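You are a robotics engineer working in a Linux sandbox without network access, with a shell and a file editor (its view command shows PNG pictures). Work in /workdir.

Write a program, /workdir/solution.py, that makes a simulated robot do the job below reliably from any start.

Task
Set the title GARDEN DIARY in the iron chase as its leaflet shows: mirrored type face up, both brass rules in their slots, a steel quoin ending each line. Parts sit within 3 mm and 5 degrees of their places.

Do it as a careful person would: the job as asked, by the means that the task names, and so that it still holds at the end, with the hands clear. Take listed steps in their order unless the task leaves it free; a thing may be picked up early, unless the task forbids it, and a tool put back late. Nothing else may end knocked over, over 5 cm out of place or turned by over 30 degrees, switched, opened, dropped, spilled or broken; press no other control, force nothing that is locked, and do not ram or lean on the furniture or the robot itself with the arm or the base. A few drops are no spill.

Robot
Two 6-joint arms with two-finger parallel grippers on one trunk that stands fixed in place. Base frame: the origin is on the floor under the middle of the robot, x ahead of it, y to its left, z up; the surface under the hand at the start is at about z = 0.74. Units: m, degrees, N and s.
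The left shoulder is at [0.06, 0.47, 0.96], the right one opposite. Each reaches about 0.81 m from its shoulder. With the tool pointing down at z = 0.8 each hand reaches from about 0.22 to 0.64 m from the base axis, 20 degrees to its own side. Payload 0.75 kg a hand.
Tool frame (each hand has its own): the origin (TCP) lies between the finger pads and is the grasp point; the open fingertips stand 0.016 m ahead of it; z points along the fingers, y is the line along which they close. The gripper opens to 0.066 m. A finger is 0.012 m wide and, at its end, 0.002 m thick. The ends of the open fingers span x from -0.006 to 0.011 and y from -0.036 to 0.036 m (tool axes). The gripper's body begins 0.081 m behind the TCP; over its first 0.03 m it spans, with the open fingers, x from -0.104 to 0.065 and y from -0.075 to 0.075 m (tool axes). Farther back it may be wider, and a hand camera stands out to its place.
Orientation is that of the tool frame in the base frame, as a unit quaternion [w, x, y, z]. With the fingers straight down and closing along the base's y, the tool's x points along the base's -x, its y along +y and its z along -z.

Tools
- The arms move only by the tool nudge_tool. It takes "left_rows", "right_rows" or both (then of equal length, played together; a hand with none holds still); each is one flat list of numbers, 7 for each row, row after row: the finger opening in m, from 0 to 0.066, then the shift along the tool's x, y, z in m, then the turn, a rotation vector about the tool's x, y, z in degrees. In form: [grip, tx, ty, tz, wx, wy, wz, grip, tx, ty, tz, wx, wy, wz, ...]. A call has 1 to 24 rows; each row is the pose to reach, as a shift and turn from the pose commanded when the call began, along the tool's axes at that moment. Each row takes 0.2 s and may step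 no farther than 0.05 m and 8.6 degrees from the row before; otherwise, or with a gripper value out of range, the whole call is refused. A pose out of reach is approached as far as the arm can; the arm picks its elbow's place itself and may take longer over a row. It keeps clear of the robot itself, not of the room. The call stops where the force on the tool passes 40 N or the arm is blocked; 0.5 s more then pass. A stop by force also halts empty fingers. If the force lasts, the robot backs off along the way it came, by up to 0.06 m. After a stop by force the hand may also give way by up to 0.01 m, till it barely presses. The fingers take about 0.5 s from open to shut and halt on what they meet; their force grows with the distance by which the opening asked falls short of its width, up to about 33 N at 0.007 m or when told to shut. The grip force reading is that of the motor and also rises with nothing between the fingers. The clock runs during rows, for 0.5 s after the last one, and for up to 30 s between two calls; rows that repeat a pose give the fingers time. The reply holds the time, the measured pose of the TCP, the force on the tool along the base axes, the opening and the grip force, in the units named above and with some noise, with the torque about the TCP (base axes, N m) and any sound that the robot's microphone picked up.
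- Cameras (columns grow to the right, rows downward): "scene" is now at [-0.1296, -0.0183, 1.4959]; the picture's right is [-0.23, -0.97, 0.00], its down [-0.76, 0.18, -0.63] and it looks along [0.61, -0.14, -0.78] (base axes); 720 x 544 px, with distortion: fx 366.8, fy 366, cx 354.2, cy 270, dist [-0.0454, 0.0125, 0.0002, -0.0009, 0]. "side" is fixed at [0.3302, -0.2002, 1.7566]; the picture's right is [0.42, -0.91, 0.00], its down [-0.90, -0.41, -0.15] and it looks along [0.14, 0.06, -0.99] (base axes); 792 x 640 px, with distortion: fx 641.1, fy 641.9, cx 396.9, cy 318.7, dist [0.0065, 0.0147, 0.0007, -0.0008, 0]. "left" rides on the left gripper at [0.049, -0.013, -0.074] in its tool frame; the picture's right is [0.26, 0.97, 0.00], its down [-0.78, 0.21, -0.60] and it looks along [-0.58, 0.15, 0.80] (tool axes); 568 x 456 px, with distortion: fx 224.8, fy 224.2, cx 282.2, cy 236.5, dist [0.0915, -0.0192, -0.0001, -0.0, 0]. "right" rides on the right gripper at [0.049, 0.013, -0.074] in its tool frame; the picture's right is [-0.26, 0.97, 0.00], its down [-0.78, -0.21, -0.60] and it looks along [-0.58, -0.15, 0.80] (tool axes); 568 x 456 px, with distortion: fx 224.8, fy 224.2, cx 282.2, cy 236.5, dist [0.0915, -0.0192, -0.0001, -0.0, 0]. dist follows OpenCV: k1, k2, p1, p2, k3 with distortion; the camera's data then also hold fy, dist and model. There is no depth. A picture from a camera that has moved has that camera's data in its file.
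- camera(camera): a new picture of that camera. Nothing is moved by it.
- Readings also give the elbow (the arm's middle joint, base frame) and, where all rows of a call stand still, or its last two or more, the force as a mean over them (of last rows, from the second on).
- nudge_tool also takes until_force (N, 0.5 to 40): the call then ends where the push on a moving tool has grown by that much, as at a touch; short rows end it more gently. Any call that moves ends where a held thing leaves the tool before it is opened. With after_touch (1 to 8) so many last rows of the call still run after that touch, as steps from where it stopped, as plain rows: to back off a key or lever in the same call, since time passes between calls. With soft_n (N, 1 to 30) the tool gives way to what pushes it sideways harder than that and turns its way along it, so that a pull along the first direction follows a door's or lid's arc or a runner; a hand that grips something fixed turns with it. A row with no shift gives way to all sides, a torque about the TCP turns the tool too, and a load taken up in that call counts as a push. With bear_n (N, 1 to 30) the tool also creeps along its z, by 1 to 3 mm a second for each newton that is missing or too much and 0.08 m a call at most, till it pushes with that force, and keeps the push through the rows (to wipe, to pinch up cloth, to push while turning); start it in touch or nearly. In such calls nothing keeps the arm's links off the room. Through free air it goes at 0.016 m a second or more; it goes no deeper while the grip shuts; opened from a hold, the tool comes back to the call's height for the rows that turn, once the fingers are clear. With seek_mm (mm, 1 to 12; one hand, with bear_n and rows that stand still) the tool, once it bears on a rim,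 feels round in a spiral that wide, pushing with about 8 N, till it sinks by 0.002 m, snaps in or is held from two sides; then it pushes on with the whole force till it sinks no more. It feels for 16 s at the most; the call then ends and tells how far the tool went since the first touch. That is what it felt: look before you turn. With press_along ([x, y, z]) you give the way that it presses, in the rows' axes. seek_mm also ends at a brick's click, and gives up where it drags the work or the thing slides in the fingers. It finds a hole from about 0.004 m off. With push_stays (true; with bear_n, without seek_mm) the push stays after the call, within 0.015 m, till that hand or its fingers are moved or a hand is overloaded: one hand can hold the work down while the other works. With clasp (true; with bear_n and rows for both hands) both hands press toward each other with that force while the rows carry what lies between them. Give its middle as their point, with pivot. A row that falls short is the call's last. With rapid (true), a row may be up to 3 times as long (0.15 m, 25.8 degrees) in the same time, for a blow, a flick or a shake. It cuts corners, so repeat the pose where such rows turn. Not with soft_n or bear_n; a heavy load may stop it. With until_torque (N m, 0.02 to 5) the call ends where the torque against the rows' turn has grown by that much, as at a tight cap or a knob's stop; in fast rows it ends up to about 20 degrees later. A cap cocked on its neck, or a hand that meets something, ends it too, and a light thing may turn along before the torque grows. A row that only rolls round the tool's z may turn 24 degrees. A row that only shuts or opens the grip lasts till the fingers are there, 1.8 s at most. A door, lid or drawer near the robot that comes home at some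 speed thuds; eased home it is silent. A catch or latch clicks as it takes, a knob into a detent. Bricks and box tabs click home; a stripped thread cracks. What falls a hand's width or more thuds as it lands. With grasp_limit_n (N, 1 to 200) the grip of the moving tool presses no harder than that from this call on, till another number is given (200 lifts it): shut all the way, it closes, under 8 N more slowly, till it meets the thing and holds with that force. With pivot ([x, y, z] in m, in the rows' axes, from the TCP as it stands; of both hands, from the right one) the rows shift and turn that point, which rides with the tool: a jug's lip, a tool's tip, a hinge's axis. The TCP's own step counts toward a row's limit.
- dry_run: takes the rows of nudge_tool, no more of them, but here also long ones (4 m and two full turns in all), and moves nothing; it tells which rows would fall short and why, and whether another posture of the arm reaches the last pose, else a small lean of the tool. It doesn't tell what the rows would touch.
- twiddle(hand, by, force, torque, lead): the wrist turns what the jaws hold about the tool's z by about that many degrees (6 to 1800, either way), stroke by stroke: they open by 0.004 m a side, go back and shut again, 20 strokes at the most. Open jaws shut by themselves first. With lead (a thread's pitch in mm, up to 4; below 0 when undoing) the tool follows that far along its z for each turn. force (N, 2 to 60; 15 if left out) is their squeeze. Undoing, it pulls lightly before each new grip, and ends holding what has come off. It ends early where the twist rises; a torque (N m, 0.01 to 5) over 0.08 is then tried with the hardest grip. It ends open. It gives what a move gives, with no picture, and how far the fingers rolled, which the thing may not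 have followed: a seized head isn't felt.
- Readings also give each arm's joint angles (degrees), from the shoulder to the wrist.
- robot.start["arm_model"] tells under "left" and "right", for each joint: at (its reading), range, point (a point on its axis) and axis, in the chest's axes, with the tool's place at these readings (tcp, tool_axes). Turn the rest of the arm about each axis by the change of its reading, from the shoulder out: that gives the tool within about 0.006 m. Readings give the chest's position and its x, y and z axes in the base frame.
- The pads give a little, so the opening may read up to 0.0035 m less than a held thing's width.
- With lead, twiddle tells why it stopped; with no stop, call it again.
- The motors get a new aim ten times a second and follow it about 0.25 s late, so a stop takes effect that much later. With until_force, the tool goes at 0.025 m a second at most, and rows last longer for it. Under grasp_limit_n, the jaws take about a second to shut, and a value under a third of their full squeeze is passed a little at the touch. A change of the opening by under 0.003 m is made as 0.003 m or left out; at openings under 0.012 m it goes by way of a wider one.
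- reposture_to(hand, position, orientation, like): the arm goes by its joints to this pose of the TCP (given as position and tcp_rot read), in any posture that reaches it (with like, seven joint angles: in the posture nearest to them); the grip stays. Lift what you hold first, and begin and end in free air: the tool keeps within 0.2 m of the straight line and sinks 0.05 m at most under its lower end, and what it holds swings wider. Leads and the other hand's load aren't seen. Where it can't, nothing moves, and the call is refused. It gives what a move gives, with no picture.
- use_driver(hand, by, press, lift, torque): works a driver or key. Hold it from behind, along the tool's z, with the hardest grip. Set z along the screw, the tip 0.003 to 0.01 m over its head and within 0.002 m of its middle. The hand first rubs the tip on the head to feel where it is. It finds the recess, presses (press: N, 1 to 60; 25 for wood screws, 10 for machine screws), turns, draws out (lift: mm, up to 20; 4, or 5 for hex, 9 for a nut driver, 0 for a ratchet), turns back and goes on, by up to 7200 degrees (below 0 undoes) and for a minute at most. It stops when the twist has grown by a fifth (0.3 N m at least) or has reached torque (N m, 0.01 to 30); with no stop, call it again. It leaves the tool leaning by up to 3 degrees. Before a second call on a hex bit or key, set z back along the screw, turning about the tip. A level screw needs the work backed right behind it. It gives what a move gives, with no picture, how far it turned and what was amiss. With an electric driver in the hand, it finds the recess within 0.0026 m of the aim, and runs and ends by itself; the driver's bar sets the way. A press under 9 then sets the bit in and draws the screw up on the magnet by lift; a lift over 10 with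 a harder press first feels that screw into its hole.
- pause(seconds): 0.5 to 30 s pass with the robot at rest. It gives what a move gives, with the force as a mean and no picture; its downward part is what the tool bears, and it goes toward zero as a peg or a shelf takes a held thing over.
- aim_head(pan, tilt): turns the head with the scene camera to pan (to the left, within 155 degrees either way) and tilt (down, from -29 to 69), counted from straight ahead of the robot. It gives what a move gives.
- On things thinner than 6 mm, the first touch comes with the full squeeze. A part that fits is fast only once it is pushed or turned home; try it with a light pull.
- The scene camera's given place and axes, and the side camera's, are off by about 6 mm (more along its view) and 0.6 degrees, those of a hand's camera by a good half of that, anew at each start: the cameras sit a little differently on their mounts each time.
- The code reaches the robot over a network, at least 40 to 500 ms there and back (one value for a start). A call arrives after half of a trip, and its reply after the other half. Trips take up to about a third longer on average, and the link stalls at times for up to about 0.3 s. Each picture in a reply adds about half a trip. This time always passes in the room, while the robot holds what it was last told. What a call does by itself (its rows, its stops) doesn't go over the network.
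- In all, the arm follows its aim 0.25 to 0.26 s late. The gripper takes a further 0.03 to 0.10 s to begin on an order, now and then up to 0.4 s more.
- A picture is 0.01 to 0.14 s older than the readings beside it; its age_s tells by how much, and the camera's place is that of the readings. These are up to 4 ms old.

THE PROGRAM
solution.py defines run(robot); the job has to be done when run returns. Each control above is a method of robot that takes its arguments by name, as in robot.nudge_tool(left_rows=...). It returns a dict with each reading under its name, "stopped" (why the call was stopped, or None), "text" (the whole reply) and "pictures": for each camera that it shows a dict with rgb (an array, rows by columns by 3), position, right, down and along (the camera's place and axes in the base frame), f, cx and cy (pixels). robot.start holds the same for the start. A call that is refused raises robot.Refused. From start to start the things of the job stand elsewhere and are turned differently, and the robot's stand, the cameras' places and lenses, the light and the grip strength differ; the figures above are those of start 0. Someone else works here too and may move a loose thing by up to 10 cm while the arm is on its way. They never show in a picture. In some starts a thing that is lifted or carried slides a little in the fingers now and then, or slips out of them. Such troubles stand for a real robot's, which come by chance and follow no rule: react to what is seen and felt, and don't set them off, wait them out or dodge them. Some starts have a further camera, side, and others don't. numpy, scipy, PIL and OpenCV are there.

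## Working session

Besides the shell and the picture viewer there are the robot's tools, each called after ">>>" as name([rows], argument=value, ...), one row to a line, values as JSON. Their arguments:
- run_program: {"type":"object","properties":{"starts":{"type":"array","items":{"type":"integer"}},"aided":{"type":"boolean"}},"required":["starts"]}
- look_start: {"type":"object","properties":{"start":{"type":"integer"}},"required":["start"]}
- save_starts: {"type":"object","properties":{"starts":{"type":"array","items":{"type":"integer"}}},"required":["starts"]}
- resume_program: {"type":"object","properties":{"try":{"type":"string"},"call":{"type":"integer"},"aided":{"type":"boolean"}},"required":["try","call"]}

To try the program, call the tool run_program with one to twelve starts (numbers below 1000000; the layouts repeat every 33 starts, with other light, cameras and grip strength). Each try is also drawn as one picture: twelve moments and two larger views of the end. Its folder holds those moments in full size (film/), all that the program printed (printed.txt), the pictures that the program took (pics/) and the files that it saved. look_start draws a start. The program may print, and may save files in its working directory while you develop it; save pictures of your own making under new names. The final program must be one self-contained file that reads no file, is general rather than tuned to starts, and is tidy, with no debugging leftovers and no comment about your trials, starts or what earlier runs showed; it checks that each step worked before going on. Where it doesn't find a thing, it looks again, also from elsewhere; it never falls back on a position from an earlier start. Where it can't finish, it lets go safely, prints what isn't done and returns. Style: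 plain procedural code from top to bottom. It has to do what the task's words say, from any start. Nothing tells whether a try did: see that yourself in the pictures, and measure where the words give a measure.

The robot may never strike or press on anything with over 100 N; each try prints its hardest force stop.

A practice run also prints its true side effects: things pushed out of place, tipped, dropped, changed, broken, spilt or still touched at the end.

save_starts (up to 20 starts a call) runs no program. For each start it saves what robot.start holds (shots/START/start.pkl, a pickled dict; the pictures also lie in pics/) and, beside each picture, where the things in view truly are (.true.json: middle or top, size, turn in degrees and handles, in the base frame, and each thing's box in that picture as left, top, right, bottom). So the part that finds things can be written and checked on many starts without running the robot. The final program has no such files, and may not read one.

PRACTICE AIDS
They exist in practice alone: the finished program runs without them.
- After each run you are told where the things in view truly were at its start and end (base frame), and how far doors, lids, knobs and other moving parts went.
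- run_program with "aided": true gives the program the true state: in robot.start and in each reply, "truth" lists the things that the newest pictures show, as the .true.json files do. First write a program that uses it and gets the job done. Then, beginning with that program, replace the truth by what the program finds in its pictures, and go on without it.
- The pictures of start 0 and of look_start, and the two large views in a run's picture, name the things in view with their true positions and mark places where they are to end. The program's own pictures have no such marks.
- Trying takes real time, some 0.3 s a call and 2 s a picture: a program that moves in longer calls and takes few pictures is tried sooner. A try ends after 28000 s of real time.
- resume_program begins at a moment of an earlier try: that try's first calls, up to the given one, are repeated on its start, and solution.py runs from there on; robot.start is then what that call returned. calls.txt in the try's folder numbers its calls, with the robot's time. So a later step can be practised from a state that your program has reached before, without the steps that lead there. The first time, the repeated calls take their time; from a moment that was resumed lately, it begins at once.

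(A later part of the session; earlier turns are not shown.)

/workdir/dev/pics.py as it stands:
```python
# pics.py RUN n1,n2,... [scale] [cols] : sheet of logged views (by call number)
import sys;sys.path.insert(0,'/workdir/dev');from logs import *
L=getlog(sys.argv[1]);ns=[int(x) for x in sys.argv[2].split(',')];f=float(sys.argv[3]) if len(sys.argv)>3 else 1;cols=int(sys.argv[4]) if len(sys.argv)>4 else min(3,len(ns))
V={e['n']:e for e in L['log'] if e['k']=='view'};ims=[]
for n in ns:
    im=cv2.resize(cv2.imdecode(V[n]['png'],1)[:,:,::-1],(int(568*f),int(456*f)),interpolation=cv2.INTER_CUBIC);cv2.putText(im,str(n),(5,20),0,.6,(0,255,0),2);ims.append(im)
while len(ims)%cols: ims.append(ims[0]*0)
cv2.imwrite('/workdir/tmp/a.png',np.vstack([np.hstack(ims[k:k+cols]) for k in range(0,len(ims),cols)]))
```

```bash
cd /workdir && cat src/50_survey.py src/60_handling.py
```

```text
# ---------------------------------------------------------------- what lies where

class Trouble(Exception):
    """The job cannot go on."""


def within(T, half, points, margin=0.0):
    """Which points lie over a rectangle of the given half sizes at the pose T."""
    local = (np.asarray(points)[..., :2] - T[:2, 3]) @ T[:2, :2]
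    return (np.abs(local) < np.asarray(half)[:2] + margin).all(-1)


def ground_at(point):
    """Height and colour of what a loose part stands on."""
    if any(within(tray, np.array(TRAY) / 2, point) for tray in WORLD["trays"].values()):
        return TABLE + TRAY_FLOOR, TRAY_COLOUR
    return TABLE, TABLE_COLOUR


def chase_in(view, wood):
    """The empty chase in the head's picture, turned so that its lighter strip lies along the second line, or None."""
    but_paper = dict(view, open=cv2.erode((view["image"][..., 2] < 0.75 * wood[0]).astype(np.uint8), np.ones((3, 3))))
    for _, _, x, y, yaw in scan(but_paper, "chase", np.arange(0.25, 0.8, 0.005), np.arange(-0.55, 0.35, 0.005), TABLE + FRAME, 0.4)[:3]:
        fit = fit_model(view, inverse(view["T"]) @ flat(x, y, TABLE, yaw), chase_model(),
                        (0.01, 0.01, 0.002, 0.005, 0.005, 0.1), (4, 2), spacing=0.005)
        strips = grid(np.linspace(-0.07, 0.07, 29), np.array([1, -1]) * (CHANNEL[1] + SLOT[0]) / 2, STRIP)
        first, second = np.median(brightness(sample(view["image"], project(view, apply(fit["T"], strips)))), axis=1)
        if fit["share"] > 0.6 and 0.04 < abs(first - second) < 0.5:
            T = view["T"] @ fit["T"]
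            return flat(*T[:2, 3], TABLE, yaw_of(T) + 180 * (first > second))
    return None


def trays_in(view, wood):
    """The two trays in the head's picture, the right one first."""
    only_wood = dict(view, open=(greyness(cv2.blur(view["image"], (3, 3))) < 1.45 * greyness(wood)).astype(np.uint8))
    matches = scan(only_wood, "tray", np.arange(0.15, 0.9, 0.008), np.arange(-0.8, 0.5, 0.008), TABLE + 0.008, 0.45)[:2]
    fits = [view["T"] @ fit_model(view, inverse(view["T"]) @ flat(x, y, TABLE, yaw), tray_model(), (0.01, 0.01, 0.0005, 0.002, 0.002, 0.1),
                                  (6, 3), spacing=0.005)["T"] for _, _, x, y, yaw in sorted(matches, key=lambda match: match[3])]
    return [flat(*T[:2, 3], TABLE, yaw_of(T)) for T in fits]


def wall_in(view, wood):
    """The y at which the table ends at the wall on the right."""
    ys = np.arange(-0.45, -0.9, -0.004)
    table, shown = overhead(view, np.arange(0.27, 0.75, 0.01), ys, TABLE)
    return ys[np.argmax(np.mean(shown & (goldenness(table) > goldenness(wood) - 0.09), axis=1) < 0.15)]


def look_over_table():
    """Finds the chase, the trays and the wall with the head's camera."""
    for pan, tilt in ((-12, 50), (-25, 55), (5, 55), (-12, 40), (-12, 62)):
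        WORLD["robot"].aim_head(pan=pan, tilt=tilt)
        view = look("scene")
        wood = np.median(overhead(view, np.arange(0.245, 0.29, 0.005), np.arange(-0.45, 0.2, 0.005), TABLE)[0], axis=(0, 1))
        chase, trays, wall = chase_in(view, wood), trays_in(view, wood), wall_in(view, wood)
        if chase is not None and len(trays) == 2 and wall < trays[0][1, 3] - TRAY[1] / 2:
            WORLD.update(chase=chase, trays=dict(zip(HANDS, trays)), wall=wall)
            return
    raise Trouble("the chase and the two trays were not found")


def fit_part(view, kind, T, rough=False, expected=False):
    """Measures a loose part near the pose T. The leeway is wide while the arm is not calibrated.

    A plain wooden block shows faintly on the table, so less of it has to agree where it is expected."""
    leeway = (0.01, 0.01, 0.008, 0.07, 0.07, 0.2) if rough else (0.01, 0.01, 0.002, 0.008, 0.008, 0.2)
    reaches = (14, 8, 3, 2) if kind in RULES else (6, 3, 2)
    ground = SHADE if kind in TUMBLED else ground_at(T[:3, 3])[1]
    length, width, height = SIZE[kind]
    models = [part_model(kind)]
    if kind in QUOINS:   # its foot is chamfered, so one that has tumbled looks narrower or wider
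        models += [[block([-x / 2, -width / 2, 0], [x / 2, width / 2, height], STEEL)] for x in (0.016, 0.0186, 0.02, 0.021, 0.0235)]
    fit = max((fit_model(view, inverse(view["T"]) @ T, model, leeway, reaches, ground=ground) for model in models),
              key=lambda fit: fit["share"])
    share = fit["share"]
    if kind in GLYPHS:
        share = (share + share_of(fit, fit["points"][:, 2] > height + RELIEF / 2)) / 2
    top = grid(np.linspace(-0.47, 0.47, 29) * length, np.array([-0.3, 0, 0.3]) * width, height)
    top = sample(view["image"], project(view, apply(fit["T"], top)))
    if kind in RULES:   # a bright grain of the table has a rule's outline, and a rule's side looks like a fallen one
        ends = share_of(fit, np.abs(fit["directions"][:, 0]) < 0.1)
        fit["sure"] = share > 0.5 and fit["count"] > 70 and np.percentile(goldenness(top), 90) > 0.5 and (kind == "rule" or ends > 0.4)
    elif kind in TUMBLED:
        plain = np.median(goldenness(top)) > 0.18 and np.std(brightness(top)) < 0.1
        fit["sure"] = plain and share > (0.64 if expected else 0.84) and fit["count"] > 40
    elif kind in QUOINS:
        grey = np.percentile(goldenness(top[:, 6:-6]), 85) < 0.22
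        fit["sure"] = grey and share > (0.72 if kind == "quoin" else 0.6) and fit["count"] > 47
    else:
        fit["sure"] = share > 0.72 and fit["count"] > 70
    fit["merit"] = fit["count"] * share ** 4
    return fit


def family(kind):
    """What a part is, however it lies."""
    return kind.split()[-1]


def kinds_with(sought):
    """The kinds of part that are always looked for, and the sought one also as a plain block, as it looks once it has tumbled."""
    return [kind for kind in SIZE if kind in RULES or family(kind) in (kind, sought)]


def parts_in(view, kinds, rough=False, near=None):
    """The loose parts in a hand's picture, or only those near a known part, as (kind, fit)."""
    half, middle, spots = 0.24, view["T"], []
    if near is not None:
        half, middle, spots = 0.11, near["T"], [[(1, near["kind"], *near["T"][:2, 3], yaw_of(near["T"]))]]
    xs, ys = (np.arange(-half, half, 0.002) + at for at in middle[:2, 3])
    matches = [match for kind in kinds for match in scan(view, kind, xs, ys, TABLE + SIZE[kind][2] + 0.003, 0.7 if kind in GLYPHS else 0.6)]
    for match in sorted(matches, reverse=True):
        wanted = near is None or apart(middle, shift(*match[2:4])) < (0.04 if match[1] in RULES else 0.02)
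        if wanted and not within(WORLD["chase"], OUTER, match[2:4], 0.0):
            spot = next((s for s in spots if np.hypot(*np.subtract(s[0][2:4], match[2:4])) < 0.012), None)
            spots.append([match]) if spot is None else spot.append(match)
    found = []
    for spot in spots:
        tried = [match for match in spot if match[1] not in TUMBLED][:4] + [match for match in spot if match[1] in TUMBLED][:4]
        fits = [(kind, fit_part(view, kind, flat(x, y, ground_at((x, y))[0], yaw), rough, near is not None and near["kind"] in TUMBLED))
                for _, kind, x, y, yaw in tried]
        found += sorted((f for f in fits if f[1]["sure"]), key=lambda f: f[1]["merit"])[-1:]
    found.sort(key=lambda f: -f[1]["count"])
    return [f for i, f in enumerate(found)
            if all(np.linalg.norm(f[1]["T"][:3, 3] - other[1]["T"][:3, 3]) > 0.015 for other in found[:i])]


def upright(T):
    return flat(*T[:2, 3], ground_at(T[:3, 3])[0], yaw_of(T))


def forget(part):
    WORLD["loose"] = [other for other in WORLD["loose"] if other is not part]


def note_part(kind, T, merit=np.inf):
    """Enters a part in the list of loose ones, unless something else has been seen better in that place."""
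    rivals = [p for p in WORLD["loose"] if apart(p["T"], T) < (0.06 if p["kind"] in RULES and kind in RULES else 0.014)]
    if any(rival["merit"] > merit for rival in rivals):
        return None
    for rival in rivals:
        forget(rival)
    usual = yaw_of(rivals[0]["T"]) if rivals else yaw_of(T) if merit == np.inf else -90
    if kind in EITHER_WAY and abs(wrap(yaw_of(T) - usual)) > 90:
        T = T @ spin("z", 180)
    WORLD["loose"].append(dict(kind=kind, T=T, merit=min(merit, 1000)))
    return WORLD["loose"][-1]


def note_parts_in(view, sought=None):
    """Notes the parts in a picture, but no plain block where close looks have twice shown none: the table's grain can mimic one."""
    for kind, fit in parts_in(view, kinds_with(sought)):
        T = upright(view["T"] @ fit["T"])
        if kind not in TUMBLED or sum(p["kind"] == kind and apart(p["T"], T) < 0.01 for p in WORLD["missed"]) < 2:
            note_part(kind, T, fit["merit"])


def viewpoint(hand, point, yaw, lean=0.0, distance=0.2):
    """A reachable pose from which the hand's camera sees a point clear of the fingers, or None."""
    bearing = from_shoulder(hand, point)[1]
    sight = ARMS[hand]["mount"] @ shift(0, -0.55 * distance, 0.835 * distance)
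    for more in (0, 10, 20, 30, 40):
        rotation = (spin("z", bearing) @ spin("y", -lean - more) @ spin("z", yaw - bearing) @ DOWN)[:3, :3]
        T = pose(rotation, np.asarray(point) - rotation @ sight[:3, 3])
        T[2, 3] = max(T[2, 3], 0.82 + 0.001 * abs(lean + more))
        if T[0, 3] < 0.62 and reachable(hand, T, 2):
            return T
    return None


def survey(hand):
    """Looks at the hand's tray from several sides and calibrates the arm on the letters there. Returns the pictures."""
    tray = WORLD["trays"][hand][:3, 3] + [0, 0, 0.025]
    bearing = from_shoulder(hand, tray)[1]
    views, sightings = [], []
    for attempt in range(3):
        stations = ((-0.05, 0.04, -100, 0, 0.19), (-0.03, -0.05, -70, 15, 0.21), (-0.09, 0.0, -20, -10, 0.17),
                    (0.03, 0.0, 0, 25, 0.23), (-0.03, 0.0, 30, 0, 0.24), (-0.03, 0.06, 75, 18, 0.19), (-0.05, -0.04, 110, 0, 0.19))
        for x, y, yaw, lean, distance in stations:
            T = viewpoint(hand, tray + [x + 0.04 * attempt, y, 0], bearing + yaw + 15 * attempt, lean, distance)
            if T is not None and travel(hand, T, OPEN):
                views.append(look(hand))
        if not views or not measure_mount(views):
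            continue
        sightings = [(view, fit, kind, TABLE + TRAY_FLOOR) for view in map(aligned, views)
                     for kind, fit in parts_in(view, LETTERS, rough=True)
                     if within(WORLD["trays"][hand], np.array(TRAY) / 2, (view["T"] @ fit["T"])[:3, 3], 0.02)]
        if len(sightings) >= 12 and calibrate(hand, sightings) < 0.0012 + 0.0005 * attempt:
            return views
    raise Trouble(f"the {hand} arm could not be calibrated")


def match_arms(left_views):
    """Corrects the shoulders' zeros, which one arm cannot tell alone, so that both arms see a letter in one place."""
    letters = [(kind, (view["T"] @ fit["T"])[:3, 3]) for view in map(aligned, left_views) for kind, fit in parts_in(view, LETTERS)]
    for _, point in sorted(letters, key=lambda letter: from_shoulder("right", letter[1])[0])[:12:4]:
        T = viewpoint("right", point + [0, 0, 0.023], from_shoulder("right", point)[1])
        if T is None or not travel("right", T, OPEN):
            continue
        view = look("right")
        seen = [(kind, (view["T"] @ fit["T"])[:3, 3]) for kind, fit in parts_in(view, LETTERS)]
        pairs = [(a, b) for kind, a in letters for other, b in seen if kind == other and np.linalg.norm(a - b) < 0.04]
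        if pairs:
            middle = np.mean(pairs, axis=(0, 1))
            swings = [np.cross(ARMS[hand]["axes"][0], middle - ARMS[hand]["points"][0])[:2] for hand in HANDS]
            angles = np.linalg.solve(np.transpose(swings), np.median([a - b for a, b in pairs], axis=0)[:2])
            ARMS["right"]["offsets"][0] += angles[0]
            ARMS["left"]["offsets"][0] -= angles[1]
            return


def measure_tray(hand, views):
    """Corrects the rough place of a hand's tray, which the head's camera gave, by that hand's pictures."""
    tray, leeway = WORLD["trays"][hand], (0.015, 0.015, 0.0005, 0.002, 0.002, 0.03)
    fits = [fit_model(view, inverse(view["T"]) @ tray, tray_model(), leeway, (24, 12, 5, 3), spacing=0.005) for view in views]
    middles = [(view["T"] @ fit["T"])[:2, 3] for view, fit in zip(views, fits) if fit["count"] > 30]
    if len(middles) >= 3:
        WORLD["trays"][hand] = flat(*np.median(middles, axis=0), TABLE, yaw_of(tray))


def known(kind):
    """The loose parts of a kind, the nearest to the right arm first."""
    return sorted((p for p in WORLD["loose"] if family(p["kind"]) == kind), key=lambda p: from_shoulder("right", p["T"][:3, 3])[0])


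def search(kind, wanted, near, radius=1.0):
    """Looks over the table, outward from a point, till so many loose parts of a kind are known."""
    spots = [(near[0], near[1], yaw) for yaw in (0, 90, -90)]
    spots += [(x, y, yaw) for yaw in (0, 70) for x in np.arange(0.26, 0.75, 0.12) for y in np.arange(-0.6, 0.4, 0.15)]
    for x, y, yaw in sorted(spots, key=lambda s: np.hypot(s[0] - near[0], s[1] - near[1]) + 0.3 * (s[2] == 70)):
        if len(known(kind)) >= wanted:
            return
        hand = min(HANDS, key=lambda hand: from_shoulder(hand, (x, y))[0])
        T = viewpoint(hand, (x, y, TABLE + 0.023), from_shoulder(hand, (x, y))[1] + yaw)
        if np.hypot(x - near[0], y - near[1]) < radius and T is not None and travel(hand, T, OPEN):
            note_parts_in(look(hand), kind)
# ---------------------------------------------------------------- taking parts up and putting them down

def grip(kind, quarters=0, lean=0.0):
    """The tool's pose in the frame of a part that it holds: so many quarter turns round it, the camera's side leant down."""
    if kind == "fallen rule":   # low down, and off its middle to leave room for the other hand
        return spin("z", 90 * quarters) @ shift(-0.016, 0, 0.001) @ DOWN @ spin("y", -lean) @ shift(*-PINCH)
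    back = 0.7 * max(0.0, 0.0095 - SIZE[kind][0] / 2) * (quarters % 2 == 0)
    return shift(-back, 0, min(GRIP_HEIGHT, SIZE[kind][2] - 0.0074)) @ spin("z", 90 * quarters) @ DOWN @ spin("y", -lean) @ shift(*-PINCH)


def width_held(kind, hold):
    return np.abs(hold[:3, 1]) @ SIZE[kind]


def outline(half, spacing=0.006):
    """Points round a rectangle of the given half sizes."""
    corners = np.array([[1, 1, 0], [-1, 1, 0], [-1, -1, 0], [1, -1, 0]]) * [*half[:2], 0]
    return np.vstack([np.linspace(a, b, int(np.linalg.norm(b - a) / spacing) + 2) for a, b in zip(corners, np.roll(corners, 1, 0))])


def clearance(points, T, half):
    """The least distance of points from a rectangle, seen from above; negative if one lies inside."""
    beyond = np.abs((points[:, :2] - T[:2, 3]) @ T[:2, :2]) - np.asarray(half)[:2]
    return np.min(np.linalg.norm(np.maximum(beyond, 0), axis=1) + np.minimum(beyond.max(1), 0), initial=1.0)


def footprints(*but):
    """The loose parts as rectangles."""
    return [(part["T"], np.array(SIZE[part["kind"]]) / 2) for part in WORLD["loose"] if not any(part is other for other in but)]


def hand_room(T, opening, things):
    """How far the open fingers and the camera at the pose T stay from rectangles that are as high as type."""
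    edges = np.vstack([np.linspace(FINGER_END[a], FINGER_END[b], 6) for a, b in ((1, 0), (3, 4), (1, 3))])
    points = apply(T, np.vstack([CAMERA_BROW, *(finger_points(edges, side, opening) for side in (-1, 1))]))
    points = points[points[:, 2] < TABLE + 0.034]
    return min((clearance(points, *rectangle) for rectangle in things), default=1.0)


def room_beside(parts, T, opening):
    return hand_room(T, opening, footprints(*parts) + [(WORLD["chase"], OUTER)])


def easiest_grasp(parts, ignoring=()):
    """The easiest way for either hand to take one of these parts, or None.

    The plain grasp is the one in which parts are set. Others come in leant or askew, and the jaws turn the part straight."""
    ways = [(-100, "right", number, 0, 0, 0, 1) for number in range(len(parts))]
    for number, part in enumerate(parts):
        short = part["kind"] not in RULES
        ways += [(abs(lean) + 2.5 * abs(skew) + 8 * (quarters % 2) - 20 * spare + 35 * (hand == "left"),
                  hand, number, quarters, lean, skew, spare)
                 for hand in HANDS for quarters in range(0, 4, 2 - short) for lean in (0, 10, -10, 20, -20, 30, -30, 40, 45)
                 for skew in (0, 12, -12, 24, -24)[:1 + 4 * short] for spare in (1, -1.5) if lean >= 0 or part["kind"] != "fallen rule"]
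    for cost, hand, number, quarters, lean, skew, spare in sorted(ways):
        part = parts[number]
        hold = grip(part["kind"], quarters, lean)
        T = part["T"] @ spin("z", skew) @ hold
        if reachable(hand, T, spare) and reachable(hand, lifted(T), spare):
            span = width_held(part["kind"], spin("z", skew) @ hold)
            for opening in (span + 0.018, span + 0.011):
                if room_beside([part, *ignoring], T, opening) > 0.003:
                    return dict(hand=hand, part=part, hold=hold, T=T, opening=opening, plain=cost == -100)
    return None


def take(hand, part, T, hold):
    """Lowers the open hand round a part and shuts it. Returns the grip as it truly is, or None if the hand stays empty."""
    opening = ARMS[hand]["opening"]
    T = shift(z=max(0, ground_at(T[:3, 3])[0] - 0.001 - apply(T, PINCH)[2])) @ T
    if not (move(hand, shift(z=0.024) @ T) and settle(hand, T, 0.002)):
        return None
    truly = inverse(T @ inverse(hold)) @ tool_pose(hand)
    if not shut_on(hand, part["kind"], hold):
        move(hand, opening=opening)
        return None
    forget(part)
    return centred(truly, hold)


def pick(grasp):
    """Takes a part after a last look at it; if it is not there as known, notes what is. Returns the grip, or None."""
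    hand, part, hold, T, opening = (grasp[key] for key in ("hand", "part", "hold", "T", "opening"))
    kind, from_part = part["kind"], inverse(part["T"]) @ T
    for rise in np.array([1, 2]) * HOVER + HOVER * (kind in RULES):
        hover = shift(*0.025 * (kind in RULES) * T[:2, 0], rise) @ T
        if not travel(hand, hover if reachable(hand, hover) else shift(z=HOVER) @ T, opening):
            return None
        view = look(hand)
        if seen := [(other, view["T"] @ fit["T"]) for other, fit in parts_in(view, kinds_with(family(kind)), near=part)]:
            break
    else:
        WORLD["missed"].append(part)
    fresh = note_part(*seen[0]) if seen else None
    forget(part)
    if fresh is None or fresh["kind"] != kind:
        note_parts_in(view, family(kind))
        return None
    T = fresh["T"] @ from_part
    if abs(wrap(yaw_of(fresh["T"]) - yaw_of(part["T"]))) > 10 or not reachable(hand, T, -2) or room_beside([fresh], T, opening) < 0.001:
        return None
    return take(hand, fresh, T, hold)


def centred(truly, hold):
    """A grip once the jaws have shut: they leave the part its errors along and round the line between them only."""
    miss = twist(inverse(hold) @ truly)
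    return hold @ untwist(miss * [1, 0, 1, 0, 1, 0])


def laden(hand):
    return ARMS[hand]["opening"] == 0 and ARMS[hand]["gap"] > 0.004


def holds(hand, kind, hold):
    return -0.0045 < ARMS[hand]["gap"] - width_held(kind, hold) < 0.002


def shut_on(hand, kind, hold):
    """Shuts the fingers. Returns whether they hold the part."""
    move(hand, opening=0)
    ARMS[hand]["load"] = kind, hold
    return holds(hand, kind, hold)


def free_spot(hand, kind, hold, takings, shunned):
    """A pose on the bare table where a hand can put a part down and the right hand can take it in one of these grips, or None."""
    half = np.array(SIZE[kind][:2]) / 2 + (0, 0.016)
    things = footprints() + [(WORLD["chase"], OUTER)] + [(tray, np.array(TRAY) / 2) for tray in WORLD["trays"].values()]
    things += [(T, (0.02, 0.02)) for T in shunned]
    for taking in takings:
        spots = []
        for x, y, yaw in itertools.product(np.arange(0.26, 0.46, 0.015), np.arange(-0.45, 0.2, 0.015), range(-180, 180, 30)):
            T = flat(x, y, TABLE, yaw)
            reaches = [from_shoulder(h, apply(T @ g, (0, 0, -0.2)))[0] for h, g in ((hand, hold), ("right", taking))]
            if max(reaches) < 0.58:
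                points = apply(T, outline(half, 0.015))
                room = min(points[:, 0].min() - TABLE_EDGE, *(clearance(points, *thing) for thing in things))
                spots.append((max(*reaches, 0.5) - 3 * min(room, 0.025) + 1e-5 * abs(yaw), room, x, y, yaw))
        for _, room, x, y, yaw in sorted(spots):
            T = flat(x, y, TABLE, yaw)
            if (room > 0.006 and reachable(hand, shift(-0.008) @ T @ hold, 2) and reachable("right", shift(-0.008) @ T @ taking, 4)
                    and all(room_beside([], T @ way, width_held(kind, way) + 0.016) > 0.005 for way in (hold, taking))):
                return T
    return None


def put_down(hand, kind, hold, takings=()):
    """Stands a held part on a free spot of the table and lets go of it there. Returns it, or None if it has slipped out.

    Unless other grips are named, the right hand is to take it next, as nearly in the plain grip as there is room for."""
    takings = takings or [grip(kind, 0, lean) for lean in (0, 10, 20, 30) if lean == 0 or hand == "left"]
    tried = []
    while laden(hand):
        spot = free_spot(hand, kind, hold, takings, tried) if len(tried) < 5 else None
        if spot is None:
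            raise Trouble("there is no free spot on the table")
        tried.append(spot)
        T = spot @ hold
        lowered = travel(hand, shift(z=0.03) @ T) and laden(hand) and move(hand, shift(z=-0.006) @ T, stride=0.008)
        if lowered and laden(hand) and tool_pose(hand)[2, 3] < T[2, 3] + 0.009:
            here = tool_pose(hand)
            move(hand, here, opening=ARMS[hand]["gap"] + 0.017)
            move(hand, lifted(here), stride=0.02)
            return note_part(kind, upright(here @ inverse(hold)))
    return None
```

```bash
cd /workdir && export OPENBLAS_NUM_THREADS=1 && python dev/pics.py 045_start404 393,395,397 0.85 3 && python dev/tr.py 045_start404 400 440 | cut -c1-160 | grep -v settle | head -40
```

```text
400 < pick (-8.5,0.0,26.8|180.0 ln159.9)
400 > put_down right quoin
406 < put_down quoin(349.7,-298.7,740.0|0.2 ln0.0)
406 > search quoin 1
406 < search None
406 > search quoin 1
406 < search None
406 > pick right quoin(349.7,-298.7,740.0|0.2 ln0.0) ln0 plain
409 VIEW right
412 < pick (4.7,0.0,28.9|0.0 ln179.8)
414 VIEW right
414 < ridged True
414 < fetch (4.7,0.0,28.9|0.0 ln179.8)
414 > insert 16 (4.7,0.0,28.9|0.0 ln179.8)
417 VIEW right
417 < held [-0.1  0.   0.7  0.   0.1  0. ]
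417 < chase True (401.3,-154.0,746.3|179.7 ln0.7)
422 < insert True
423 VIEW right
423 < chase True (401.5,-153.7,746.4|179.6 ln0.6)
423 < measure_seat (-71.7,-27.4,6.9|0.3 ln0.6)
423 < check_seat True
423 < set_part None
423 > go_over_work
425 VIEW right
425 < chase True (401.2,-154.2,745.4|180.0 ln0.5)
425 < measure_seat (70.5,27.2,4.7|-0.1 ln1.5)
425 < check_seat True
427 VIEW right
427 < chase True (401.5,-153.9,745.5|179.9 ln0.2)
427 < measure_seat (44.8,27.4,4.0|-0.5 ln1.6)
427 < check_seat True
429 VIEW right
429 < chase True (401.6,-154.2,746.0|179.8 ln0.4)
429 < measure_seat (21.1,27.4,4.7|-0.2 ln0.3)
429 < check_seat True
431 VIEW right
431 < chase True (401.5,-154.4,746.0|179.7 ln0.4)
431 < measure_seat (-1.2,27.3,5.0|0.3 ln1.3)
431 < check_seat True
```

View /workdir/tmp/a.png

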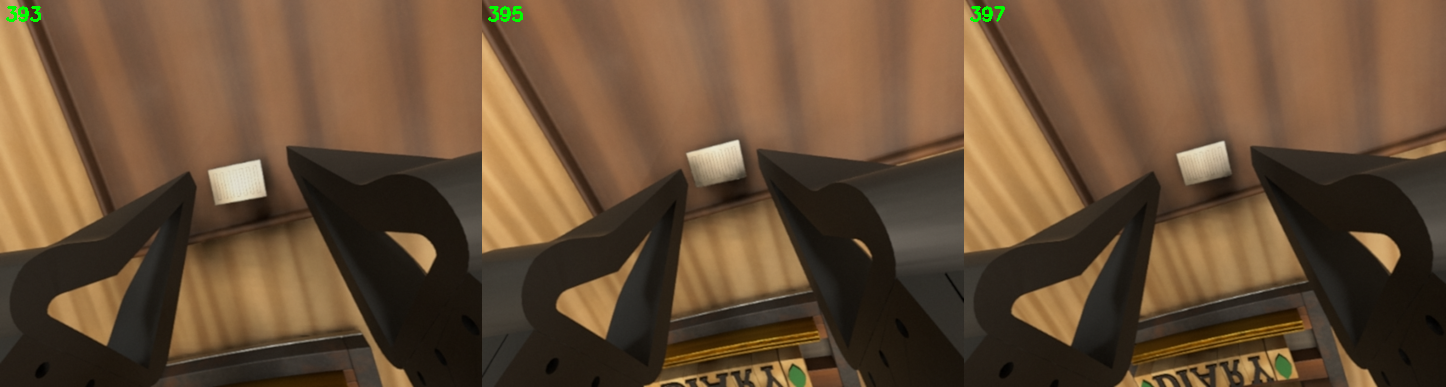

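```bash
cd /workdir && export OPENBLAS_NUM_THREADS=1 && cat dev/logs.py dev/load.py | head -60; sed -n 1,60p dev/tail.py
```

```text
import pickle,cv2,numpy as np,copy,json,glob
def getlog(run):
    p=glob.glob('/workdir/runs/%s*/log.pkl'%run)[0]
    return pickle.load(open(p,'rb'))
def restore(G,e):
    G['ARMS'].clear();G['ARMS'].update(copy.deepcopy(e['arms']));G['WORLD'].clear();G['WORLD'].update(copy.deepcopy(e['world']));G['WORLD'].setdefault('missed',[])
def view_of(G,e,re=True):
    rgb=cv2.imdecode(e['png'],1);v=dict(e['v'],rgb=rgb,image=rgb.astype(np.float32))
    if v['camera']=='scene' or v['camera']=='side': return dict(v,open=np.ones(rgb.shape[:2],np.uint8))
    return G['aligned'](v)
def truth(s):
    out={}
    for f in glob.glob('/workdir/shots/%d/pics/*.true.json'%(s%33)):
        for t in json.load(open(f))['things']: out[json.dumps(t.get('name'))+str(t.get('centre'))]=t
    return list(out.values())
import glob,pickle,os,sys,time
def load(G,upto='99'):
    for f in sorted(glob.glob('/workdir/src/*.py')):
        if os.path.basename(f)[:2]<=upto: exec(compile(open(f).read(),f,'exec'),G)
    G['np'].set_printoptions(precision=2,suppress=True,linewidth=200)


# ---- dev logging (not part of the final program)
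import pickle as _pk, time as _tm, traceback as _tb, builtins as _bi, copy as _cp
np.set_printoptions(precision=2, suppress=True, linewidth=200)
LOG = []
def _state():
    return dict(arms=_cp.deepcopy(ARMS), world=_cp.deepcopy({k: v for k, v in WORLD.items() if k != 'robot'}))
class _Rec:
    def __init__(s, r): s.r = r; s.start = r.start; s.Refused = r.Refused; s.n = globals().get('_N0', 0)
    def __getattr__(s, k):
        def f(**kw):
            t = _tm.time(); rep = getattr(s.r, k)(**kw); s.n += 1
            LOG.append(dict(k='call', n=s.n, name=k, kw=kw, dt=_tm.time() - t, text=rep.get('text', '')[-1500:], r={a: b for a, b in rep.items() if a not in ('pictures', 'text')}))
            if rep.get('stopped'): print('STOPPED', s.n, rep['stopped'][:110])
            return rep
        return f
_look, _move = look, move
def look(camera):
    v = _look(camera)
    LOG.append(dict(k='view', n=WORLD['robot'].n, v={a: b for a, b in v.items() if a not in ('image', 'open', 'rgb')}, png=cv2.imencode('.png', v['rgb'])[1], **_state()))
    return v
def move(hand, *t, **kw):
    q0 = ARMS[hand]['q'].copy(); ok = _move(hand, *t, **kw); a = ARMS[hand]
    LOG.append(dict(k='move', n=WORLD['robot'].n, h=hand, q0=q0, q=a['q'].copy(), qa=backward(a, a['aim'], a['q']), goal=posture(hand, t[-1]) if t else q0, T=tool_pose(hand), targets=t, kw=kw, gap=a['gap'], ok=ok))
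    return ok
def _slim(x):
    if isinstance(x, dict): return 'view' if 'rgb' in x else {k: _slim(v) for k, v in x.items()}
    if isinstance(x, (list, tuple)): return [_slim(v) for v in x]
    return x
def _spy(name, state=False):
    fn = globals()[name]
    def f(*a, **kw):
        LOG.append(dict(k='in', name=name, n=WORLD['robot'].n, a=_slim(a), **(_state() if state else {})))
        r = fn(*a, **kw)
        LOG.append(dict(k='out', name=name, n=WORLD['robot'].n, a=_slim(a), r=_slim(r), chase=WORLD.get('chase'), cpu=_tm.process_time()))
        return r
    globals()[name] = f
for _n in 'clear_chase stray_on_chase pick put_down insert fetch survey draw_chase_near search set_part go_over_work mend hand_over roll_over'.split():
    if _n in globals(): _spy(_n, True)
for _n in 'measure_held measure_chase settle calibrate find_chase check_seat measure_seat grip_again ribbed_side ridged'.split():
    if _n in globals(): _spy(_n)
_fit = fit_model
def fit_model(view, guess, model, *a, **kw):
    r = _fit(view, guess, model, *a, **kw)
    LOG.append(dict(k='fit', n=WORLD['robot'].n, what='chase' if len(model) > 5 else model[-1]['relief'] or '%.0fx%.0f' % tuple(model[0]['half'][:2] * 2000), guess=guess, T=r['T'], share=r['share'], count=r['count']))
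    return r
def _wrap(fn):
    def run(robot):
        t0 = _tm.time(); c0 = _tm.process_time(); rec = _Rec(robot)
        try: fn(rec)
        except Exception: print(_tb.format_exc()[-900:])
        finally:
            print('calls', rec.n, 'pics', sum(e['k'] == 'view' for e in LOG), 'real', round(_tm.time() - t0), 'cpu', round(_tm.process_time() - c0))
            _pk.dump(dict(log=LOG, end=_state()), open('log.pkl', 'wb'))
    return run
```

```bash
cd /workdir && cat src/40_arm.py
```

```text
# ---------------------------------------------------------------- the arms

JOINTS = [0, 1, 3, 4, 5, 6]   # the six real ones among the seven readings


def camera_pose(picture):
    return pose(squared_up(np.array([picture["right"], picture["down"], picture["along"]]).T), picture["position"])


def set_up_arm(start, hand):
    model = start["arm_model"][hand]
    chest = pose(squared_up(np.array(start["chest axes"]).T), start["chest position"])
    axes = np.array(model["axis"])[JOINTS] @ chest[:3, :3].T
    zero = np.radians(model["at"])[JOINTS]
    home = chest @ pose(squared_up(np.array(model["tool_axes"]).T), model["tcp"])
    mount = inverse(home) @ camera_pose(start["pictures"][hand])
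    ARMS[hand] = dict(points=apply(chest, np.array(model["point"])[JOINTS]), zero=zero, home=home,
                      axes=axes / np.linalg.norm(axes, axis=1, keepdims=True), given_mount=mount,
                      mount=mount, offsets=np.zeros(6), sense=np.sign(axes[0, 2]), q=zero, aim=home,
                      opening=OPEN, gap=start[hand + "_finger_gap"], load=None)


def forward(arm, q):
    """The tool's pose at the joint angles q, and its Jacobian."""
    T, axes, points = np.eye(4), [], []
    for axis, point, angle in zip(arm["axes"], arm["points"], q - arm["zero"]):
        axes.append(T[:3, :3] @ axis)
        points.append(apply(T, point))
        rotation = turn(axis * angle)
        T = T @ pose(rotation, point - rotation @ point)
    T = T @ arm["home"]
    return T, np.vstack([np.cross(axes, T[:3, 3] - np.array(points)).T, np.array(axes).T])


def backward(arm, T, q):
    """The joint angles near q that bring the tool to T, or as near as they can."""
    for _ in range(25):
        here, jacobian = forward(arm, q)
        miss = np.r_[T[:3, 3] - here[:3, 3], Rotation.from_matrix(T[:3, :3] @ here[:3, :3].T).as_rotvec()]
        if np.abs(miss).max() < 1e-6:
            break
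        step = np.linalg.solve(jacobian.T @ jacobian + 1e-6 * np.eye(6), jacobian.T @ miss)
        q = q + step * min(1, 0.4 / np.abs(step).max())
        q[2] = max(q[2], 0.3)
    return q


def tool_pose(hand):
    """Where the tool truly is."""
    arm = ARMS[hand]
    return forward(arm, arm["q"] + arm["offsets"])[0]


def from_shoulder(hand, point):
    """Distance and bearing of a point from a shoulder, seen from above."""
    x, y = np.asarray(point)[:2] - ARMS[hand]["points"][0, :2]
    return np.hypot(x, y), np.degrees(np.arctan2(y, x))


def posture(hand, T):
    """The joint readings at which the tool is truly at T, with the elbow up."""
    arm = ARMS[hand]
    bearing = from_shoulder(hand, T[:3, 3])[1]
    usual = [arm["sense"] * bearing, 35, 70, 0, 75, arm["sense"] * (bearing - yaw_of(T @ DOWN))]
    q = backward(arm, T, np.radians(usual)) - arm["offsets"]
    q[5] = wrap(q[5], 2 * np.pi)
    return q


def clear_of_room(T):
    """Whether a hand at this pose keeps off the wall and off the robot's slab."""
    fingers = [finger_points(piece, side, 0.05) for piece in (FINGER_END, FINGER_ROOT, KNUCKLE) for side in (-1, 1)]
    x, y, z = apply(T, np.vstack([*fingers, CAMERA_BROW, HAND_BODY])).T
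    return y.min() > WORLD["wall"] + 0.025 and not np.any((x < SLAB[0]) & (SLAB[1] < z) & (z < SLAB[2]))


def reachable(hand, T, spare=0.0):
    """Whether the arm takes this pose freely and well inside its joints' ranges; spare is a further margin in degrees."""
    arm = ARMS[hand]
    if from_shoulder(hand, T[:3, 3] - 0.2 * T[:3, 2])[0] > 0.62 or not clear_of_room(T):
        return False
    q = posture(hand, T)
    met = np.linalg.norm(forward(arm, q + arm["offsets"])[0][:3, 3] - T[:3, 3]) < 1e-3
    _, shoulder, elbow, twisted, bent, rolled = np.degrees(q)
    return bool(met and shoulder < 67 - spare and 34 + 2 * spare < elbow < 150 and abs(twisted) < 100
                and 15 < bent < 122 and abs(rolled) < 171 - 2 * spare)


def lag_limits(hand, q):
    """How far the joints rest from their aims: after turning forward, and after turning back."""
    reach = from_shoulder(hand, forward(ARMS[hand], q)[0][:3, 3])[0]
    return np.radians([[-0.18, 0.35, -0.3, -0.2, -0.25, -0.25], [0.18, 0.4 + 3.3 * reach, 0.45, 0.2, 0.25, 0.3]])


def take_readings(reply):
    for hand, arm in ARMS.items():
        w, x, y, z = reply[hand + "_tcp_rot"]
        read = pose(Rotation.from_quat([x, y, z, w]).as_matrix(), reply[hand + "_position"])
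        arm["q"] = backward(arm, read, np.radians(reply[hand + "_joint angles"])[JOINTS])
        arm["gap"] = reply[hand + "_finger_gap"]


def send(hand, aims):
    """Plays the motors' aims as rows. Returns whether all of them ran."""
    arm = ARMS[hand]
    steps, last = [], arm["aim"]
    for aim in aims:
        step = twist(inverse(last) @ aim)
        count = int(max(np.linalg.norm(step[:3]) / 0.048, np.linalg.norm(step[3:]) / np.radians(8.2))) + 1
        steps += [last @ untwist(step * (i + 1) / count) for i in range(count)]
        last = aim
    for first in range(0, len(steps), 20):
        chunk = steps[first:first + 20]
        rows = [[arm["opening"], *twist(inverse(arm["aim"]) @ aim) * np.repeat([1, 180 / np.pi], 3)] for aim in chunk]
        reply = WORLD["robot"].nudge_tool(**{hand + "_rows": np.ravel(rows).tolist()})
        take_readings(reply)
        arm["aim"] = chunk[-1]
        if reply["stopped"] or "short by" in reply["text"]:
            arm["aim"] = forward(arm, arm["q"])[0]
            return False
    return True


def line_to(hand, begin, target, stride):
    """Postures along a straight line from the posture begin to a true pose, the wrist's joints turning evenly."""
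    arm = ARMS[hand]
    begin, end = begin + arm["offsets"], posture(hand, target) + arm["offsets"]
    stages = [forward(arm, q)[0] for q in np.linspace(begin, end, 5)]
    swing = sum(np.linalg.norm(twist(inverse(a) @ b)[3:]) for a, b in zip(stages, stages[1:]))
    origin, goal = stages[0][:3, 3], target[:3, 3]
    count = int(max(np.linalg.norm(goal - origin) / stride, np.degrees(swing) / 7.6)) + 1
    return [backward(arm, pose(forward(arm, q)[0][:3, :3], position), q) - arm["offsets"]
            for q, position in zip(np.linspace(begin, end, count + 1), np.linspace(origin, goal, count + 1))][1:]


def move(hand, *targets, opening=None, stride=0.035, dwell=0):
    """Takes the tool through the true poses given, leading each joint by its friction. Returns whether it ran on."""
    arm = ARMS[hand]
    if opening is not None:
        arm["opening"] = float(np.clip(opening, 0, OPEN))
    path = [arm["q"]]
    for target in targets:
        path += line_to(hand, path[-1], target, stride)
    led = np.ptp(path, axis=0) > np.radians(0.1)
    lag, aims = arm["q"] - backward(arm, arm["aim"], arm["q"]), []
    for before, q in zip(path, path[1:]):
        lag = np.clip(lag - 25 * (q - before) * led, *lag_limits(hand, q))
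        aims.append(forward(arm, q - lag)[0])
    aims = aims or [arm["aim"]]
    return send(hand, aims + aims[-1:] * dwell)


def off_by(hand, T):
    """How far the tool is from a pose, a degree counted as 1.2 mm."""
    miss = twist(inverse(T) @ tool_pose(hand))
    return max(np.linalg.norm(miss[:3]), 0.07 * np.linalg.norm(miss[3:]))


def learn_aim(hand, T):
    """After a move through free air to T: what it missed by tells where the motors truly aim."""
    arm = ARMS[hand]
    miss = arm["q"] - posture(hand, T)
    arm["aim"] = forward(arm, backward(arm, arm["aim"], arm["q"]) + miss - 0.4 * np.clip(miss, -0.01, 0.01))[0]


def settle(hand, T, tolerance):
    """Brings the tool to rest at T, each time from above, so that friction acts alike. Returns whether it is there."""
    for _ in range(4):
        if not move(hand, *(shift(z=z) @ T for z in (0.02, 0.02, 0.015, 0.01, 0.006, 0.003, 0))) or off_by(hand, T) > 0.007:
            return False
        learn_aim(hand, T)
        if off_by(hand, T) < tolerance:
            break
    return off_by(hand, T) < 2 * tolerance


def lifted(T):
    """A pose raised, if need be, to the height at which the fingers pass over everything on the table."""
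    return shift(z=max(0, CARRY + 0.0004 * (180 - lean_of(T)) - apply(T, PINCH)[2])) @ T


def travel(hand, T, opening=None):
    """Goes up, over and down to a pose in free air, once the other hand is aside. Returns whether it got there."""
    if WORLD["working"] not in (hand, None):
        park(WORLD["working"], ASIDE)
    WORLD["working"] = hand
    for _ in range(3):
        up, over = lifted(tool_pose(hand)), lifted(T)
        if not move(hand, up, up, over, over, T, opening=opening, dwell=1):
            return False
        learn_aim(hand, T)
        if off_by(hand, T) < 0.012:
            return True
    return False


def park(hand, place=PARK):
    travel(hand, shift(*place[hand]) @ DOWN)
    WORLD["working"] = None


# ---------------------------------------------------------------- the cameras

def look(camera):
    """A new picture, with the camera's best known pose T and the pixels that show the room."""
    view = dict(WORLD["robot"].camera(camera=camera)["pictures"][camera], camera=camera)
    view["image"] = view["rgb"].astype(np.float32)
    if camera in ARMS:
        arm = ARMS[camera]
        arm["q"] = view["q"] = backward(arm, camera_pose(view) @ inverse(arm["given_mount"]), arm["q"])
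        view["gap"] = arm["gap"]
        return aligned(view)
    return dict(view, T=camera_pose(view), open=np.ones(view["rgb"].shape[:2], np.uint8))


def aligned(view):
    """A hand's picture under the arm's present calibration."""
    arm = ARMS[view["camera"]]
    return dict(view, T=forward(arm, view["q"] + arm["offsets"])[0] @ arm["mount"],
                open=past_fingers(view, arm["mount"], view["gap"], 2))


def measure_mount(views):
    """Finds the camera's place on its hand from the outline of the fingers. Returns whether that outline was met."""
    arm, view = ARMS[views[0]["camera"]], views[0]
    light = np.log(cv2.GaussianBlur(np.max([v["image"].max(2) for v in views], 0), (0, 0), 0.7) + 40)
    points, ahead, inside = [], [], []
    for side in (-1, 1):
        corners = finger_points(FINGER_END, side, view["gap"])
        for a, b, shares in ((0, 1, np.linspace(0.05, 0.92, 10)), (1, 2, np.linspace(0.25, 0.75, 6)), (4, 3, np.linspace(0.3, 0.92, 10))):
            points += [corners[a] + share * (corners[b] - corners[a]) for share in shares]
            ahead += [corners[a] + (share + 0.01) * (corners[b] - corners[a]) for share in shares]
            inside += [corners.mean(0)] * len(shares)

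    def pixels(error, points):
        return project(view, apply(inverse(arm["given_mount"] @ untwist(error)), points))

    def outward(error):
        at = pixels(error, points)
        normals = (pixels(error, ahead) - at) @ [[0, 1], [-1, 0]]
        return at, normals * (np.sign(((at - pixels(error, inside)) * normals).sum(1)) / np.linalg.norm(normals, axis=1))[:, None]

    def contrast(error):
        at, normals = outward(error)
        return np.diff(sample(light, at[:, None] + np.array([-4, 4])[:, None] * normals[:, None])).sum()

    error = max((np.r_[offset, 0, 0, 0] for offset in itertools.product(np.arange(-0.016, 0.017, 0.002), repeat=3)), key=contrast)
    leeway = np.array([0.003, 0.003, 0.005, 0.005, 0.005, 0.005])
    for reach in (12, 8, 5, 3):
        at, normals = outward(error)
        steps = np.arange(-reach, reach + 0.1, 0.25)
        slope = gaussian_filter1d(sample(light, at[:, None] + steps[None, :, None] * normals[:, None]), 2, axis=1, order=1)
        found = at + steps[slope.argmax(1), None] * normals
        error = least_squares(lambda e: np.r_[((pixels(e, points) - found) * normals).sum(1), e / leeway], error,
                              x_scale=leeway, loss="cauchy", f_scale=max(1, reach / 4)).x
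    met = np.mean(np.abs(((pixels(error, points) - found) * normals).sum(1)) < 1) > 0.75
    if met:
        arm["mount"] = arm["given_mount"] @ untwist(error)
    return met


def calibrate(hand, sightings):
    """Fits the joints' zero errors so that each upright landmark stands at one place in all pictures.

    A sighting is (view, fit, name of the landmark, height of its foot). Returns the typical miss in metres."""
    arm = ARMS[hand]
    names = sorted({name for _, _, name, _ in sightings})
    first = {name: view["T"] @ fit["T"] for view, fit, name, _ in sightings}
    floor = np.diag(np.square([0.0004] * 3 + [0.004] * 3))
    weights = [np.linalg.cholesky(np.linalg.inv(4 * np.linalg.inv(fit["information"] + np.eye(6)) + floor)).T
               for _, fit, _, _ in sightings]

    def misses(x):
        mount = arm["mount"] @ untwist(x[6:12])
        cameras = {id(view): view for view, _, _, _ in sightings}
        cameras = {key: forward(arm, view["q"] + x[:6])[0] @ mount for key, view in cameras.items()}
        places = dict(zip(names, x[12:].reshape(-1, 3)))
        return [twist(inverse(cameras[id(view)] @ fit["T"]) @ flat(*places[name][:2], z, np.degrees(places[name][2])))
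                for view, fit, name, z in sightings]

    leeway = np.r_[np.radians([2.5] * 6), 0.0004, 0.0004, 0.0006, 0.004, 0.004, 0.004]
    x = np.r_[arm["offsets"], np.zeros(6), np.ravel([[*first[name][:2, 3], np.radians(yaw_of(first[name]))] for name in names])]
    for loss in ("soft_l1", "cauchy"):
        x = least_squares(lambda x: np.r_[np.ravel([w @ m for w, m in zip(weights, misses(x))]), x[:12] / leeway], x,
                          loss=loss, f_scale=2.0, x_scale="jac", max_nfev=30).x
    typical = np.median(np.linalg.norm(np.array(misses(x))[:, :2], axis=1))
    arm["offsets"], arm["mount"] = x[:6], arm["mount"] @ untwist(x[6:12])
    return typical
```

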